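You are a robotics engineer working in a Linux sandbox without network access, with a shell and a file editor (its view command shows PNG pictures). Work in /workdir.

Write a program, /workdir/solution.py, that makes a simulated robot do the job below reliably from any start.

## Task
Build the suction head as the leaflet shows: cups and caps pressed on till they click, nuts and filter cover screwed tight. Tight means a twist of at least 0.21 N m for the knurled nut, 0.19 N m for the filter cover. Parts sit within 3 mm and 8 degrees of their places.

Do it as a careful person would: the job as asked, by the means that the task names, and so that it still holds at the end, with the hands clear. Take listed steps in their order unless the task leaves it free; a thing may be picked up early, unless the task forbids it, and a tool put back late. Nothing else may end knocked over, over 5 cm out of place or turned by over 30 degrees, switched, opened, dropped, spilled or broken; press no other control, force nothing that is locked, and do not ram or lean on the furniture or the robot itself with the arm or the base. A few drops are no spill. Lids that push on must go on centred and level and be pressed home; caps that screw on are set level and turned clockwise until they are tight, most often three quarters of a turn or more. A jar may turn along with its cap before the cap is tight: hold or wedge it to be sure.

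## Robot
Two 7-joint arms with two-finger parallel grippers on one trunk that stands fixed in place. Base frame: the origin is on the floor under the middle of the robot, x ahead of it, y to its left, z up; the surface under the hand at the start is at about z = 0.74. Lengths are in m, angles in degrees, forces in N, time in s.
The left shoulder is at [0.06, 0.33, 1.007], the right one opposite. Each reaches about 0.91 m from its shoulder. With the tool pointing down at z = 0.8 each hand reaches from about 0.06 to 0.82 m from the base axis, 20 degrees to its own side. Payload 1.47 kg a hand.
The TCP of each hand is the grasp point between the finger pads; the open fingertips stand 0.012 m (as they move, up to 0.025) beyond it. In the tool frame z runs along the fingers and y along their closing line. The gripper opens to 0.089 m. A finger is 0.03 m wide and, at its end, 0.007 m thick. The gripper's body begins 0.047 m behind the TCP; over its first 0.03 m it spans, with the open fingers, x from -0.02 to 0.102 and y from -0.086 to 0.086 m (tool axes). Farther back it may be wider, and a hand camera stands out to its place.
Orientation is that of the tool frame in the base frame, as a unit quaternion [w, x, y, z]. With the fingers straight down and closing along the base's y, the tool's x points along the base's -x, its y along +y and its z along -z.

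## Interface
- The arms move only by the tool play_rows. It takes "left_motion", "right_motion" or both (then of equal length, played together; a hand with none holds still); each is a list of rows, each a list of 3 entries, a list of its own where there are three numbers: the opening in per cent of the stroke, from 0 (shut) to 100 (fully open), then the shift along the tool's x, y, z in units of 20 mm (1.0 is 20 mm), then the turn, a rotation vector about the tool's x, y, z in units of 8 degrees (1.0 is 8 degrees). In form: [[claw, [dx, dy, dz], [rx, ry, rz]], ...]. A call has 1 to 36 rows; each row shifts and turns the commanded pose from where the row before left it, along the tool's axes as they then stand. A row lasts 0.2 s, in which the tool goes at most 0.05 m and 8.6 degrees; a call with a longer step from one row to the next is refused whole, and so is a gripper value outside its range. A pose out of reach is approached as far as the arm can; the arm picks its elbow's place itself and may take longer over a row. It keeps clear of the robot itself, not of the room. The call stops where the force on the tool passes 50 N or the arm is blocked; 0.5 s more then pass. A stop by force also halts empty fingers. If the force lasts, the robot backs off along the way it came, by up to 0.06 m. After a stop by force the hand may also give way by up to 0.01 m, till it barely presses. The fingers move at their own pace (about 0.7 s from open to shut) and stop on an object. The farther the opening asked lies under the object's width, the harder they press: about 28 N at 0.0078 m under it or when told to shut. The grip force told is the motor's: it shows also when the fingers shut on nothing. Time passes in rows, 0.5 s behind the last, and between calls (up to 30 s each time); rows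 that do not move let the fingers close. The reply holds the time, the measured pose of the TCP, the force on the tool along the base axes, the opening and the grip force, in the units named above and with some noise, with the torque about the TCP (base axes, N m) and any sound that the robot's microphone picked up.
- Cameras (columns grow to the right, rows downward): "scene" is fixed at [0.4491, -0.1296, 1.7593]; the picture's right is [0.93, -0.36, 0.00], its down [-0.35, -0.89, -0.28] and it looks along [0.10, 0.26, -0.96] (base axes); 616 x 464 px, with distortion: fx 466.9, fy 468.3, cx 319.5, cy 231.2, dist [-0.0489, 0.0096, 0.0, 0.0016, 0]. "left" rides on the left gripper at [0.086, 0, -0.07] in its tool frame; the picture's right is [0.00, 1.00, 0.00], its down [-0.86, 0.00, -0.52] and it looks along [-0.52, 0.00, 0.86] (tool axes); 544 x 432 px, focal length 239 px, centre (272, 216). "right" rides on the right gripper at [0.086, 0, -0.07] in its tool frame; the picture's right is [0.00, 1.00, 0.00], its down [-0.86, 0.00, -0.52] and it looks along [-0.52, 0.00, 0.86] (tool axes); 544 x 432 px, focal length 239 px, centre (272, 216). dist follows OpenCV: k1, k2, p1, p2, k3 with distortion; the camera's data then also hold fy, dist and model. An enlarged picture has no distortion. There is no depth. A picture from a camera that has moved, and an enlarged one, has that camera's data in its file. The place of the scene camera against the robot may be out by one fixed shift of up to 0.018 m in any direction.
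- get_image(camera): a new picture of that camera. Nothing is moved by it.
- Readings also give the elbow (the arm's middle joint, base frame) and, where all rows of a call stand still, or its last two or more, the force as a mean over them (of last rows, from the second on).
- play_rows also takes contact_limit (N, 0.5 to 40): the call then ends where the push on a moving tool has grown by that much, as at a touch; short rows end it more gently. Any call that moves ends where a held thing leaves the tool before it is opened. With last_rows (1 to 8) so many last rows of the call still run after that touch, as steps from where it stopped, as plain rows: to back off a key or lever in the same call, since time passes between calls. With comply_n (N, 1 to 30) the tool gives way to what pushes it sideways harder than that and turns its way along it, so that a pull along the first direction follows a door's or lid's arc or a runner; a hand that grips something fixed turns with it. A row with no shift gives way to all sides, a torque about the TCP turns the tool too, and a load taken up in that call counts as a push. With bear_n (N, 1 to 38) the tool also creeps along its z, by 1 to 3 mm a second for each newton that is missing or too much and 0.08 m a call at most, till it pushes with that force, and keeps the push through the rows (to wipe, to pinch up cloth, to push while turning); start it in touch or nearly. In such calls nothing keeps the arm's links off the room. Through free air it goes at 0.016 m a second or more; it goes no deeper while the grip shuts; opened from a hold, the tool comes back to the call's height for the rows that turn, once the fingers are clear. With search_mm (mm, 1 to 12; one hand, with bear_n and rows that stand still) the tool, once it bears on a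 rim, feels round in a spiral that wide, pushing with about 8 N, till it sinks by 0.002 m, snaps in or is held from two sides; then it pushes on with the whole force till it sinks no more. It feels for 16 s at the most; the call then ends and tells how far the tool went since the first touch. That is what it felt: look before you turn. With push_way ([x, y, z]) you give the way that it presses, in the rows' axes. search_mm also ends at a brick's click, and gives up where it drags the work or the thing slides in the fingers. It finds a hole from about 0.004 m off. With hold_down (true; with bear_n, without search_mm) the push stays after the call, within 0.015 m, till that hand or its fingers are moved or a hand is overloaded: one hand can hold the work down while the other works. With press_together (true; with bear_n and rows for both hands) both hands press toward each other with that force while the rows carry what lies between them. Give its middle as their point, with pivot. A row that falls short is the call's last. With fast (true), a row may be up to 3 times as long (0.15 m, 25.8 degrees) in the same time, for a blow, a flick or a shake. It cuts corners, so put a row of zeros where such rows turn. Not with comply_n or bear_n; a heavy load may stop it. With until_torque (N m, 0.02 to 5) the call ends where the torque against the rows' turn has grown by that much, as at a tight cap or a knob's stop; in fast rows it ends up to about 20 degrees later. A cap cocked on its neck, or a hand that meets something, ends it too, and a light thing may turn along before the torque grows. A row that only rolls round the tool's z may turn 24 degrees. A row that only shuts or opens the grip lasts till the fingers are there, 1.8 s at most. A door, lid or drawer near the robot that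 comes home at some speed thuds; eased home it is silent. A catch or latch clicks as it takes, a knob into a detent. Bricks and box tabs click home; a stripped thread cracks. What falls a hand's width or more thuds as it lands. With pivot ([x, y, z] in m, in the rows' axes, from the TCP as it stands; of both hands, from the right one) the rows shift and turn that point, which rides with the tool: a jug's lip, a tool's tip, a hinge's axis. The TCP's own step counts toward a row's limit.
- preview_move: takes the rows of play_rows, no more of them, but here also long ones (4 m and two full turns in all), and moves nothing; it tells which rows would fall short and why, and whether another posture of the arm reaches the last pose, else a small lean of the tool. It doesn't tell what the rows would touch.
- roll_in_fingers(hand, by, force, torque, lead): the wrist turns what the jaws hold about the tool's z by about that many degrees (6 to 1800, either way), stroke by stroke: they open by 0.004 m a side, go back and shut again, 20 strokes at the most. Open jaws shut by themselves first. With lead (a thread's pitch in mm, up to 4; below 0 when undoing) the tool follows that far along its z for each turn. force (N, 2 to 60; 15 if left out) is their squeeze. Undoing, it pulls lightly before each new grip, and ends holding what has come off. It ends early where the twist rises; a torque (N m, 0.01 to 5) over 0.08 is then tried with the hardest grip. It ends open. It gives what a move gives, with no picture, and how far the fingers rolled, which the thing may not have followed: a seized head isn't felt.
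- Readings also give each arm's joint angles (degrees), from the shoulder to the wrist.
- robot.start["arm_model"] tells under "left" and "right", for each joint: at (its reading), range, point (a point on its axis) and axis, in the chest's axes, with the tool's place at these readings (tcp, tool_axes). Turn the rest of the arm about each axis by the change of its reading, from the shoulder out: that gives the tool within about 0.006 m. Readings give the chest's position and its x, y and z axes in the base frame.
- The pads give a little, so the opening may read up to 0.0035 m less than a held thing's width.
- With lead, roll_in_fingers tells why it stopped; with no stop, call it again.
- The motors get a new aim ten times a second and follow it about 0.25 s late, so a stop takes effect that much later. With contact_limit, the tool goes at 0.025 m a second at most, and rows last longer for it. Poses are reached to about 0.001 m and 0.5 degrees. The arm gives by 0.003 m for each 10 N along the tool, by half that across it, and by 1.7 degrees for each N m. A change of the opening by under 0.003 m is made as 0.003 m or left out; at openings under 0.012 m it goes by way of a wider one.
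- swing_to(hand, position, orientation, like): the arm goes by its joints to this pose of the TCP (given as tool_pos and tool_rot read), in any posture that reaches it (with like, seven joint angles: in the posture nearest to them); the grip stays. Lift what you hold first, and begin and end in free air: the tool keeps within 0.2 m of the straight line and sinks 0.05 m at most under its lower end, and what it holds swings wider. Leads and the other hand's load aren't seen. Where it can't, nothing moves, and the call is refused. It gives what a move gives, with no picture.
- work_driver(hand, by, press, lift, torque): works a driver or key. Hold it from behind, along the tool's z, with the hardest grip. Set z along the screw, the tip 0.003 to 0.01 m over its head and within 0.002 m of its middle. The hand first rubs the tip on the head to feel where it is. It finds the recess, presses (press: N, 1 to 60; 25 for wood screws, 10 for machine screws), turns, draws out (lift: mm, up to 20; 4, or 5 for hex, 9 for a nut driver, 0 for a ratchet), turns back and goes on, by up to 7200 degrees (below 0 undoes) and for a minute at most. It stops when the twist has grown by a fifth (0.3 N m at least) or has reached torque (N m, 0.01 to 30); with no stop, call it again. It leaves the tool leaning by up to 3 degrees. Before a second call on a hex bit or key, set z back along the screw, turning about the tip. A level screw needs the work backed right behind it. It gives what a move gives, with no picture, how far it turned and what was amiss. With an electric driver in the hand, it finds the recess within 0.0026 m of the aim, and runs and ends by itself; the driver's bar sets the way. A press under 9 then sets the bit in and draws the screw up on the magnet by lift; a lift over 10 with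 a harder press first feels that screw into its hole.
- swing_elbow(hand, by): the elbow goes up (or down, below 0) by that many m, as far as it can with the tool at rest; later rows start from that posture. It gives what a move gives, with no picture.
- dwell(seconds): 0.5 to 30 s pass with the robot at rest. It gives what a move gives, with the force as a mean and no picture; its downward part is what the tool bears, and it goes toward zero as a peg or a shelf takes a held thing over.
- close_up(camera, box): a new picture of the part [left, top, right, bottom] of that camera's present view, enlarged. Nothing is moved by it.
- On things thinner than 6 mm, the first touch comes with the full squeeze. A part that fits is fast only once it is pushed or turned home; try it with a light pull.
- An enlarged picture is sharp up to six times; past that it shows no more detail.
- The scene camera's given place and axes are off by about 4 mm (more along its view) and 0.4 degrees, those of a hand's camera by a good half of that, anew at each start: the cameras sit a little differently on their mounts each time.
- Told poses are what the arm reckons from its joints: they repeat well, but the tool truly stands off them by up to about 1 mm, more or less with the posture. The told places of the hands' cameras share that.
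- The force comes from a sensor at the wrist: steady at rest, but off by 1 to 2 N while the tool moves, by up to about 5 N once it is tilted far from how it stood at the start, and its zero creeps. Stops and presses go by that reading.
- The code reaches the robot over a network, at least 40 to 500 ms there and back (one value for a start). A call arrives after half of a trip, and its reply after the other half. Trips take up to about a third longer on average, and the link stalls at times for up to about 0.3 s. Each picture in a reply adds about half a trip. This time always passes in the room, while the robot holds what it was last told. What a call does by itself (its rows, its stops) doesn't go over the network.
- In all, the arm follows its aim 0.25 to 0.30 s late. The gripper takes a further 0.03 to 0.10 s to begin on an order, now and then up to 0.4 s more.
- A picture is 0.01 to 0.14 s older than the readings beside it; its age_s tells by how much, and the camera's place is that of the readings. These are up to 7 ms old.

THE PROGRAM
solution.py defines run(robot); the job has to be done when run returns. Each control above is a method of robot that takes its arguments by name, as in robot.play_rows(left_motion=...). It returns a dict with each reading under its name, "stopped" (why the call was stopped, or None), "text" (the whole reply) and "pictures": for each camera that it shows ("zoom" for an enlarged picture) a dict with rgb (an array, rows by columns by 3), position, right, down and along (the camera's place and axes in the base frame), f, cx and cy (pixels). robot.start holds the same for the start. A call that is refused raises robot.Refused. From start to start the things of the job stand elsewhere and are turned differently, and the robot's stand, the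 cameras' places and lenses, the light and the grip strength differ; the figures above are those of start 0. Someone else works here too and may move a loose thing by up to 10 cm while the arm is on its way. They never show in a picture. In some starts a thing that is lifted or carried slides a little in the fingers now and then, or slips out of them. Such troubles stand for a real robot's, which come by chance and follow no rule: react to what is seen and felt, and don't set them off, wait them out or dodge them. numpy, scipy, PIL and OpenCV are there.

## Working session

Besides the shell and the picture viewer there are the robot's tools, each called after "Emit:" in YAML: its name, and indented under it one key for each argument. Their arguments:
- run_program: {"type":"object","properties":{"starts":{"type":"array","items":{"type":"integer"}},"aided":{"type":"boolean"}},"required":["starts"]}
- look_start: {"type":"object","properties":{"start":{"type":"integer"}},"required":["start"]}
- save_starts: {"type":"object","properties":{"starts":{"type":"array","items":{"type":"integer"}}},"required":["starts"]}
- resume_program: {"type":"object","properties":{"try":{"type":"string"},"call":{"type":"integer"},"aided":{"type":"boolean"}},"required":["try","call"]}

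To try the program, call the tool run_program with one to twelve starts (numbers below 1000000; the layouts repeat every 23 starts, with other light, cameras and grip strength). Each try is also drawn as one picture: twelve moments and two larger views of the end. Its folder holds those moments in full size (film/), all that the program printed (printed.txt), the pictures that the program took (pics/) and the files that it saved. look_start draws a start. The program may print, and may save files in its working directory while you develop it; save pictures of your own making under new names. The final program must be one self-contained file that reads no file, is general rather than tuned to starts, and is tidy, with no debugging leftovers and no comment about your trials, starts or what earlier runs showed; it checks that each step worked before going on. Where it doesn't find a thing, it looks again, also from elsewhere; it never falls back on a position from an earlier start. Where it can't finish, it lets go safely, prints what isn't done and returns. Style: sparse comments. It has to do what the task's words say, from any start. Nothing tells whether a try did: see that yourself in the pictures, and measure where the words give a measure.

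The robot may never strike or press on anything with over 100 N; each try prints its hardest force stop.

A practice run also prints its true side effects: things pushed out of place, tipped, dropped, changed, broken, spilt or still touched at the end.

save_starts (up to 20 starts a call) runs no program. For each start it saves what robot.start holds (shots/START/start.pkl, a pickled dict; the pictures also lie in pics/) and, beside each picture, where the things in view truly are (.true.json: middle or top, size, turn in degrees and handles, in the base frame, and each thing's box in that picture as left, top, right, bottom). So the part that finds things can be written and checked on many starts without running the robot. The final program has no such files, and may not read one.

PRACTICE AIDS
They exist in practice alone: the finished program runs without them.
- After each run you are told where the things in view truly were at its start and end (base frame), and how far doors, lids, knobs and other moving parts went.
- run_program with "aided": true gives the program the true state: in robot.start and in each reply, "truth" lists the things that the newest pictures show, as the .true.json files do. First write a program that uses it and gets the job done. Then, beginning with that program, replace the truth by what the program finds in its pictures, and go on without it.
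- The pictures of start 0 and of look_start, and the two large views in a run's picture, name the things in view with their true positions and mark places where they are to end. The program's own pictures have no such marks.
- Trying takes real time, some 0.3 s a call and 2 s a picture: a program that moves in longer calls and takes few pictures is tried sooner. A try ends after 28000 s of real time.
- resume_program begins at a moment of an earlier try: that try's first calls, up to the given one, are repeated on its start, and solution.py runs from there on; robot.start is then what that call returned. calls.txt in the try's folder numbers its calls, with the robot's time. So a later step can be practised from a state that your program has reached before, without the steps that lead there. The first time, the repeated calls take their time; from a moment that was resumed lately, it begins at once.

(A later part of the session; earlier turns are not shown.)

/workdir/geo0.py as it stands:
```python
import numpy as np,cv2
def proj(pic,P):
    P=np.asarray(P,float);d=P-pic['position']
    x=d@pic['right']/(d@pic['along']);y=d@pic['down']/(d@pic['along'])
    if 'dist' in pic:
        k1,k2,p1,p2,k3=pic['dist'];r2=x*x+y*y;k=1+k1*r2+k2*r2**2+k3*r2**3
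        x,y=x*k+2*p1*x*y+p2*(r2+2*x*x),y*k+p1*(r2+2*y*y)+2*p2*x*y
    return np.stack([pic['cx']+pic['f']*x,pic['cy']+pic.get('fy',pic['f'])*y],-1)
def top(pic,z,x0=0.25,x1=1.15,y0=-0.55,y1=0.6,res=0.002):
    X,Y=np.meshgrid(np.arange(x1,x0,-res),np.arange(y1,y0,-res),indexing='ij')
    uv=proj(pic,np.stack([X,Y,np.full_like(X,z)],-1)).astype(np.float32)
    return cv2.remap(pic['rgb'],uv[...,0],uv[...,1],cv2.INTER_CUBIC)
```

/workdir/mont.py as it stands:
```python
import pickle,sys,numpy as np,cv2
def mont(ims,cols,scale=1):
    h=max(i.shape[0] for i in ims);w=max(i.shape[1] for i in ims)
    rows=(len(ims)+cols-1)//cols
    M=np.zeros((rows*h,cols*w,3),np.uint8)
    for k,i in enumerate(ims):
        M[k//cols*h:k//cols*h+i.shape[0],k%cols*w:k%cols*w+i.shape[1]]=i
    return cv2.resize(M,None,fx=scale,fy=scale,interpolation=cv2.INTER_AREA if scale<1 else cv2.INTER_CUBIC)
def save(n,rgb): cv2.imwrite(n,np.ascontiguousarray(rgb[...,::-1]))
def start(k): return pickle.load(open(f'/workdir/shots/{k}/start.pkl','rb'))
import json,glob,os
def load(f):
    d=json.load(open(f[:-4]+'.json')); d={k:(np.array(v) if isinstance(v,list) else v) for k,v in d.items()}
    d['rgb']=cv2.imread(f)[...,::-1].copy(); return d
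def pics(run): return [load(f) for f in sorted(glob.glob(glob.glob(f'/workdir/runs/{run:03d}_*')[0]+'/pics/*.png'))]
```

Emit:
run_program:
  starts: [0]

```text
start 0: the program ran to its end; ended at 143 s after 43 calls; force stops 0; side effects: none; picture: runs/010_start0/film.png
truly, at the start (base frame, m): spacer ring middle [0.68, 0.375, 0.746], turned -156.0 degrees; spacer ring middle [0.522, 0.067, 0.746], turned 0.0 degrees; spacer ring middle [0.598, 0.348, 0.746], turned 52.0 degrees; spacer ring middle [0.454, 0.229, 0.746], turned -74.0 degrees; stop bar middle [0.772, 0.322, 0.748], turned -73.0 degrees; air filter middle [0.532, 0.014, 0.757], turned -126.0 degrees; suction cup middle [0.761, -0.192, 0.757], turned -7.0 degrees; suction cup middle [0.431, -0.212, 0.757], turned -97.0 degrees; suction cup middle [0.7, -0.253, 0.757], turned -95.0 degrees; suction cup middle [0.702, -0.158, 0.757], turned -28.0 degrees; blanking cap middle [0.752, 0.078, 0.748], turned 141.0 degrees; knurled nut middle [0.474, 0.305, 0.748], turned 139.0 degrees; blanking cap middle [0.748, 0.167, 0.748], turned 80.0 degrees; knurled nut middle [0.548, 0.381, 0.748], turned 133.0 degrees; filter cover middle [0.559, -0.188, 0.766], turned -22.0 degrees
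truly, at the end (base frame, m): spacer ring middle [0.68, 0.375, 0.746], turned -156.0 degrees; spacer ring middle [0.522, 0.067, 0.746], turned 0.0 degrees; spacer ring middle [0.598, 0.348, 0.746], turned 52.0 degrees; spacer ring middle [0.454, 0.229, 0.746], turned -74.0 degrees; stop bar middle [0.772, 0.322, 0.748], turned -73.0 degrees; air filter middle [0.65, -0.065, 0.804], turned -126.0 degrees; suction cup middle [0.761, -0.192, 0.757], turned -7.0 degrees; suction cup middle [0.431, -0.212, 0.757], turned -97.0 degrees; suction cup middle [0.7, -0.253, 0.757], turned -95.0 degrees; suction cup middle [0.702, -0.158, 0.757], turned -28.0 degrees; blanking cap middle [0.752, 0.078, 0.748], turned 141.0 degrees; knurled nut middle [0.474, 0.305, 0.748], turned 139.0 degrees; blanking cap middle [0.748, 0.167, 0.748], turned 80.0 degrees; knurled nut middle [0.548, 0.381, 0.748], turned 133.0 degrees; filter cover middle [0.65, -0.065, 0.805], turned -17.0 degrees; suction head leaflet middle [0.984, 0.123, 0.873], turned -89.0 degrees
1] F [0.0, -0.2, -0.1] T [0.03, -0.01, -0.02] gap 0.0344 0.1 []
move t32 [ 0.6499 -0.0646  0.8796] d [-0.4 -0.1 -7.3] F [-0.3, -0.1, -0.9] T [0.02, -0.04, -0.01] gap 0.0344 0.1 []
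swing t34 [ 0.5587 -0.1884  0.8599] d [-0.3 -0.4 -0.1] F [-0.2, -0.2, -0.3] T [0.03, -0.03, -0.01] gap 0.0344 0.1 []
swing t35 [ 0.5592 -0.1878  0.8502] d [0.2 0.2 0.2] F [-0.2, -0.2, 0.0] T [0.03, -0.03, 0.0] gap 0.0344 0.0 []
move t36 [ 0.5593 -0.1881  0.8058] d [ 0.3 -0.1  0.8] F [0.1, -0.1, -0.1] T [0.03, 0.01, -0.01] gap 0.0616 0.0 []
move t38 [ 0.559  -0.1881  0.7854] d [ 0.  -0.1  0.4] F [-0.1, -0.3, -0.1] T [0.04, -0.02, 0.0] gap 0.0616 0.0 []
grip t40 [ 0.5589 -0.1881  0.7853] d [-0.1 -0.1  0.3] F [-0.2, -0.3, -0.1] T [0.05, -0.03, 0.0] gap 0.0416 27.7 []
move t41 [ 0.5589 -0.188   0.8602] d [-0.1  0.   0.2] F [-0.1, -0.4, -0.5] T [0.06, -0.02, -0.02] gap 0.0416 28.4 []
swing t44 [ 0.65   -0.0649  0.8999] d [ 0.6  0.  -0.1] F [0.0, 0.0, -0.5] T [0.01, -0.01, -0.01] gap 0.0416 27.5 []
move t44 [ 0.6496 -0.0648  0.8854] d [0.2 0.1 0.4] F [-0.1, -0.4, -0.6] T [0.06, -0.02, -0.01] gap 0.0416 27.6 []
move t48 [ 0.6501 -0.0652  0.8295] d [ 0.7 -0.3  9.5] F [0.3, -0.4, 0.3] T [0.02, -0.03, -0.02] gap 0.0416 27.4 ["stopped in row 14 (right hand): the force on the tool changed by as much as was asked; the commanded pose now lies on the row's line, as far along as the tool got"]
bear t51 [ 0.6501 -0.0652  0.8294] d [ 0.   0.  -0.1] F [0.4, -1.2, 4.0] T [-0.03, 0.07, -0.01] gap 0.0416 27.2 []
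roll t113 [ 0.6502 -0.0657  0.8255] d [ 0.1 -0.5 -3.9] F [0.1, -0.4, -0.1] T [0.06, 0.01, -0.02] gap 0.0611 0.0 ['fingers rolled: 950.0', 'strokes: 6']
[37.8, 44.3, -19.6, 79.0, 16.8, 59.1, 155.3]
roll t137 [ 0.6499 -0.0654  0.8254] d [-0.3  0.3 -0.1] F [0.2, -0.5, -0.1] T [0.07, 0.01, -0.01] gap 0.0616 0.1 ['fingers rolled: 114.0', 'strokes: 3', 'stopped: the twist at the wrist rose to the torque asked for']
[24.2, 42.7, -0.2, 79.1, 0.8, 57.9, 54.5]
grip t138 [ 0.6499 -0.0654  0.8255] d [0.  0.  0.1] F [0.4, -0.4, 0.0] T [0.05, 0.01, -0.01] gap 0.0403 27.8 []
move t139 [ 0.6499 -0.0654  0.8255] d [0.  0.  0.1] F [0.5, -0.7, -0.2] T [0.07, 0.02, 0.34] gap 0.0403 27.9 []
dw t141 [ 0.6499 -0.0654  0.8255] d [0.  0.  0.1] F [0.4, -0.6, -0.2] T [0.06, 0.01, 0.34] gap 0.0403 27.9 []
grip t142 [ 0.6499 -0.0654  0.8254] d [0. 0. 0.] F [0.1, -0.5, -0.2] T [0.08, 0.01, 0.0] gap 0.0595 0.1 []
move t143 [ 0.6498 -0.0654  0.8849] d [-0.1  0.  -0.5] F [0.1, 0.0, -0.7] T [0.0, 0.0, -0.01] gap 0.0595 0.0 []
```

```bash
cd /workdir && head -c 3500 runs/010_start0/printed.txt; python -c "
from mont import *
P=pics(10); print(len(P)); save('view/a.png',mont([p['rgb'] for p in P[3:]],4,.75))"
```

```text
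move t2 [0.3495 0.4002 1.0504] d [-0.5  0.2  0.4] F [-0.2, -0.6, -0.1] T [0.08, -0.04, 0.0] gap 0.0888 0.0 []
swing t8 [ 0.6497 -0.0643  0.8796] d [ 0.3  0.6 -0.4] F [-0.1, -0.3, -0.1] T [0.04, -0.01, 0.0] gap 0.0888 0.2 []
swing t10 [0.5316 0.0138 0.8399] d [-0.4 -0.2 -0.1] F [-0.5, -0.1, -0.1] T [0.01, -0.07, 0.0] gap 0.0888 0.0 []
swing t11 [0.5316 0.0137 0.8499] d [-0.4 -0.3 -0.1] F [0.1, -0.3, -0.1] T [0.03, 0.02, -0.01] gap 0.0888 0.1 []
move t13 [0.5322 0.0136 0.8003] d [ 0.2 -0.4  0.3] F [-0.1, -0.2, -0.2] T [0.04, -0.01, -0.01] gap 0.0387 0.0 []
move t14 [0.532  0.0137 0.7799] d [ 0.  -0.3 -0.1] F [0.0, -0.2, -0.1] T [0.03, 0.0, 0.0] gap 0.0387 0.1 []
grip t16 [0.532  0.0137 0.78  ] d [ 0.  -0.3  0. ] F [0.0, -0.2, 0.0] T [0.02, 0.0, 0.0] gap 0.0227 27.4 []
move t17 [0.532  0.0138 0.8603] d [ 0.  -0.2  0.3] F [-0.2, -0.6, -0.5] T [0.08, -0.04, 0.0] gap 0.0227 27.9 []
swing t19 [ 0.6489 -0.0638  0.8698] d [-0.5  1.1 -0.2] F [-0.1, 0.0, -0.2] T [0.02, -0.01, -0.01] gap 0.0227 28.4 []
move t21 [ 0.6493 -0.0646  0.8552] d [-0.1  0.3  0.2] F [0.1, -0.1, -0.2] T [0.03, 0.02, -0.01] gap 0.0227 27.8 []
move t24 [ 0.6499 -0.0648  0.827 ] d [ 0.5  0.1 17. ] F [0.1, -0.2, 0.2] T [0.03, -0.02, -0.01] gap 0.0227 28.0 ["stopped in row 8 (right hand): the force on the tool changed by as much as was asked; the commanded pose now lies on the row's line, as far along as the tool got"]
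bear t26 [ 0.6502 -0.0646  0.827 ] d [0.3 0.2 0. ] F [-0.3, -1.1, 4.0] T [0.01, 0.03, -0.01] gap 0.0227 27.3 []
bear t28 [ 0.6503 -0.0645  0.8269] d [ 0.1  0.1 -0.1] F [-2.0, -1.2, 9.2] T [-0.03, 0.11, -0.02] gap 0.0227 28.0 []
grip t30 [ 0.6501 -0.0647  0.8268] d [-0.2 -0.2 -0.1] F [0.0, -0.2, -0.1] T [0.03, -0.01, -0.02] gap 0.0344 0.1 []
move t32 [ 0.6499 -0.0646  0.8796] d [-0.4 -0.1 -7.3] F [-0.3, -0.1, -0.9] T [0.02, -0.04, -0.01] gap 0.0344 0.1 []
swing t34 [ 0.5587 -0.1884  0.8599] d [-0.3 -0.4 -0.1] F [-0.2, -0.2, -0.3] T [0.03, -0.03, -0.01] gap 0.0344 0.1 []
swing t35 [ 0.5592 -0.1878  0.8502] d [0.2 0.2 0.2] F [-0.2, -0.2, 0.0] T [0.03, -0.03, 0.0] gap 0.0344 0.0 []
move t36 [ 0.5593 -0.1881  0.8058] d [ 0.3 -0.1  0.8] F [0.1, -0.1, -0.1] T [0.03, 0.01, -0.01] gap 0.0616 0.0 []
move t38 [ 0.559  -0.1881  0.7854] d [ 0.  -0.1  0.4] F [-0.1, -0.3, -0.1] T [0.04, -0.02, 0.0] gap 0.0616 0.0 []
grip t40 [ 0.5589 -0.1881  0.7853] d [-0.1 -0.1  0.3] F [-0.2, -0.3, -0.1] T [0.05, -0.03, 0.0] gap 0.0416 27.7 []
move t41 [ 0.5589 -0.188   0.8602] d [-0.1  0.   0.2] F [-0.1, -0.4, -0.5] T [0.06, -0.02, -0.02] gap 0.0416 28.4 []
swing t44 [ 0.65   -0.0649  0.8999] d [ 0.6  0.  -0.1] F [0.0, 0.0, -0.5] T [0.01, -0.01, -0.01] gap 0.0416 27.5 []
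move t44 [ 0.6496 -0.0648  0.8854] d [0.2 0.1 0.4] F [-0.1, -0.4, -0.6] T [0.06, -0.02, -0.01] gap 0.0416 27.6 []
move t48 [ 0.6501 -0.0652  0.8295] d [ 0.7 -0.3  9.5] F [0.3, -0.4, 0.3] T [0.02, -0.03, -0.02] gap 0.0416 27.4 ["stopped in row 14 (right hand): the force on the tool changed by as much as was asked; the commanded pose now lies on the row's line, as far along as the tool got"]
bear t51 [ 0.6501 -0.0652  0.8294] d [ 0.   0.  -0.1] F [0.4, -1.2, 4.0] T [-0.03, 0.07, -0.01] gap 0.0416 27.2 []
roll t113 [ 0.6502 -0.0657  0.8255] d [ 0.1 -0.5 -3.9] F [0.1, -0.4, -0.1] T [0.06, 0.01, -0.02] gap 0.0611 0.0 ['fingers rolled: 950.0', 'strokes: 6']
[37.8, 44.3, -19.6, 79.0, 16.8, 59.1, 155.3]
roll t137 [ 0.6499 -0.0654  0.8254] d [-0.3  0.3 -0.1] F [0.2, -0.5, -0.1] T [0.07, 0.01, -0.01] gap 0.0616 0.1 ['fingers rolled: 11414
```

View /workdir/view/a.png

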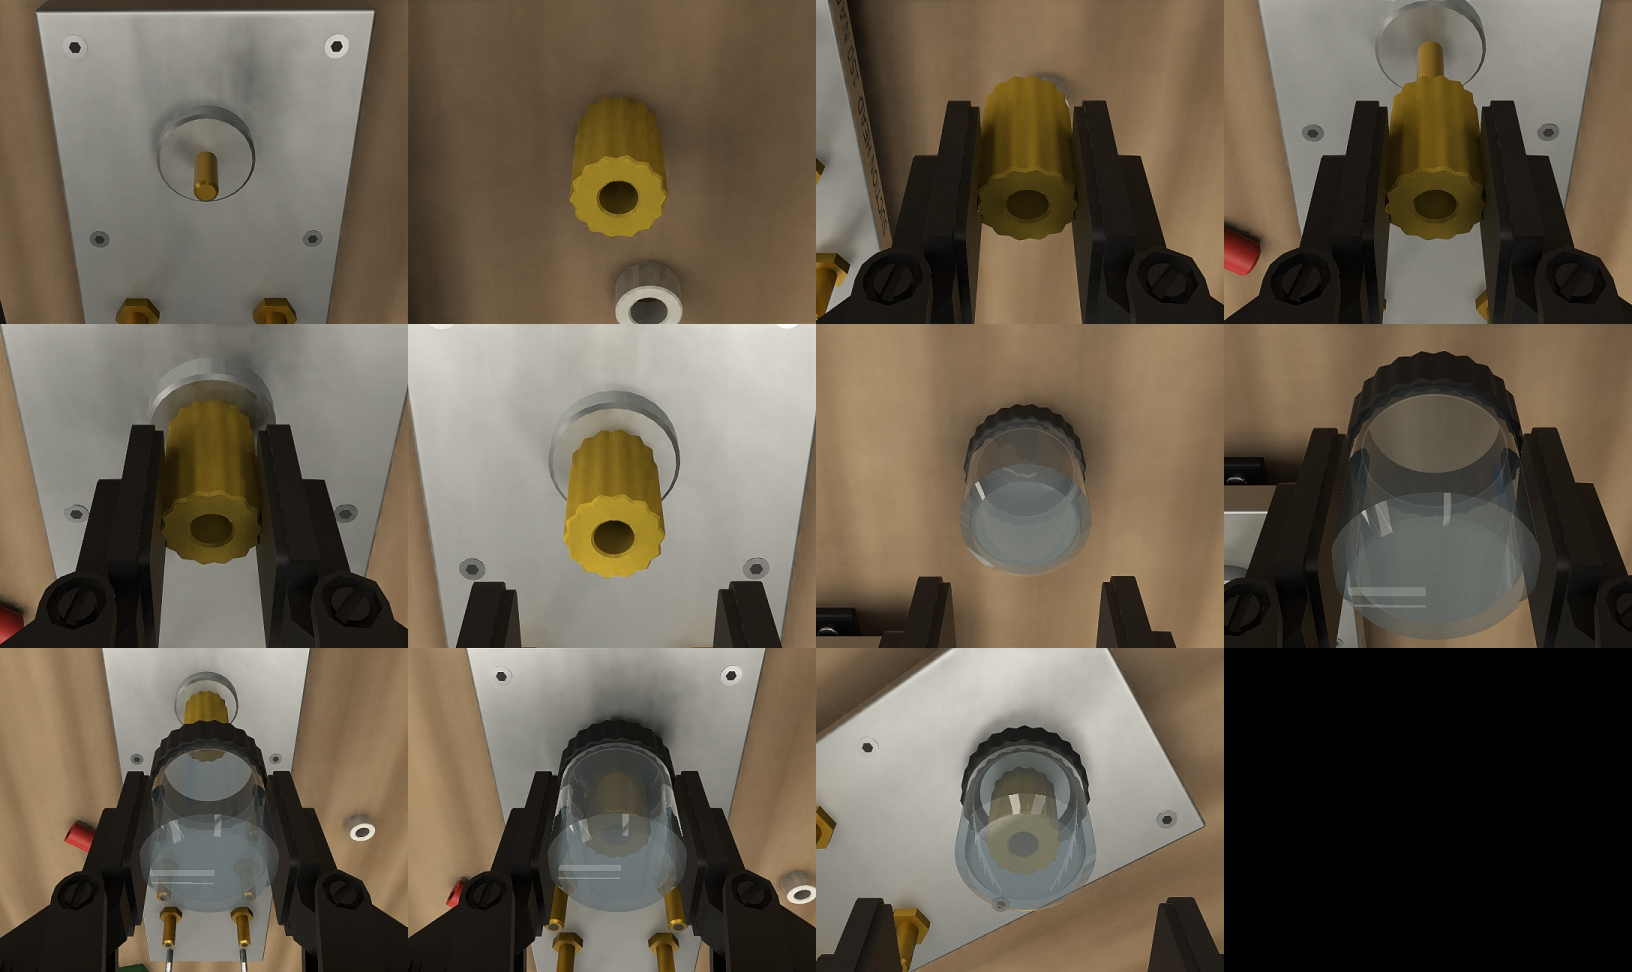

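```bash
cd /workdir && ls runs; python -c "
from mont import *
import glob
ims=[]
for d in sorted(glob.glob('runs/00[6-9]*')):
    P=[load(f) for f in sorted(glob.glob(d+'/pics/*.png'))][3:]
    print(d,len(P))
    ims+=[p['rgb'] for p in P]
print(len(ims)); save('view/a.png',mont(ims[:36],6,.5))"
```

```text
003_start0
004_start0
005_start0
006_start0
006_start23
006_start46
006_start69
007_start0
009_start0
009_start23
009_start46
009_start69
010_start0
runs/006_start0 5
runs/006_start23 5
runs/006_start46 5
runs/006_start69 5
runs/007_start0 11
runs/009_start0 3
runs/009_start23 9
runs/009_start46 10
runs/009_start69 10
63
```

View /workdir/view/a.png

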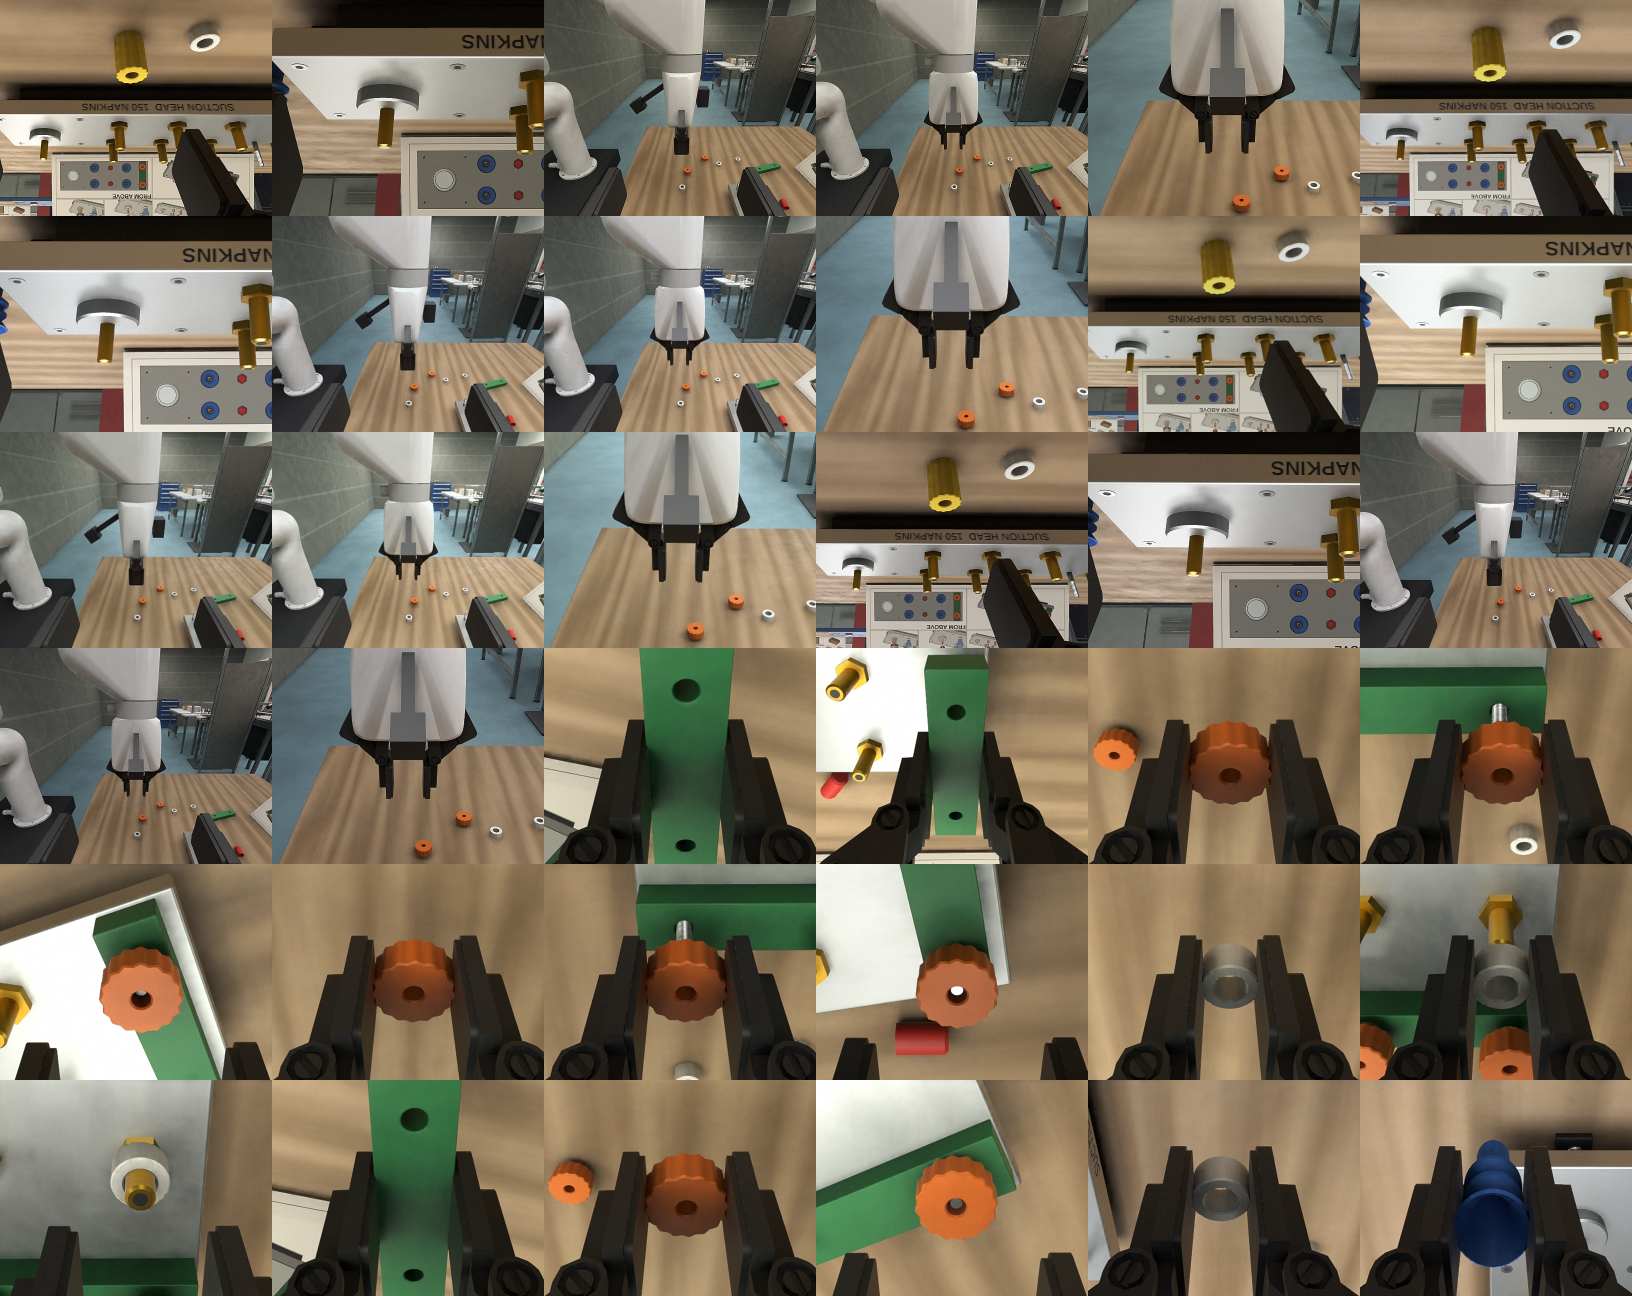

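```bash
cd /workdir && python -c "
from mont import *
from geo0 import *
ims=[]
for k in (1,5,11):
    s=start(k)
    for h in ('left','right'): ims.append(top(s['pictures'][h],.74,.25,1.05,-.55,.6,.002))
save('view/a.png',mont(ims,2,1.2))
P=pics(5); save('view/b.png',mont([p['rgb'] for p in P[3:9]],3,.9))"
```

```text
(no output)
```

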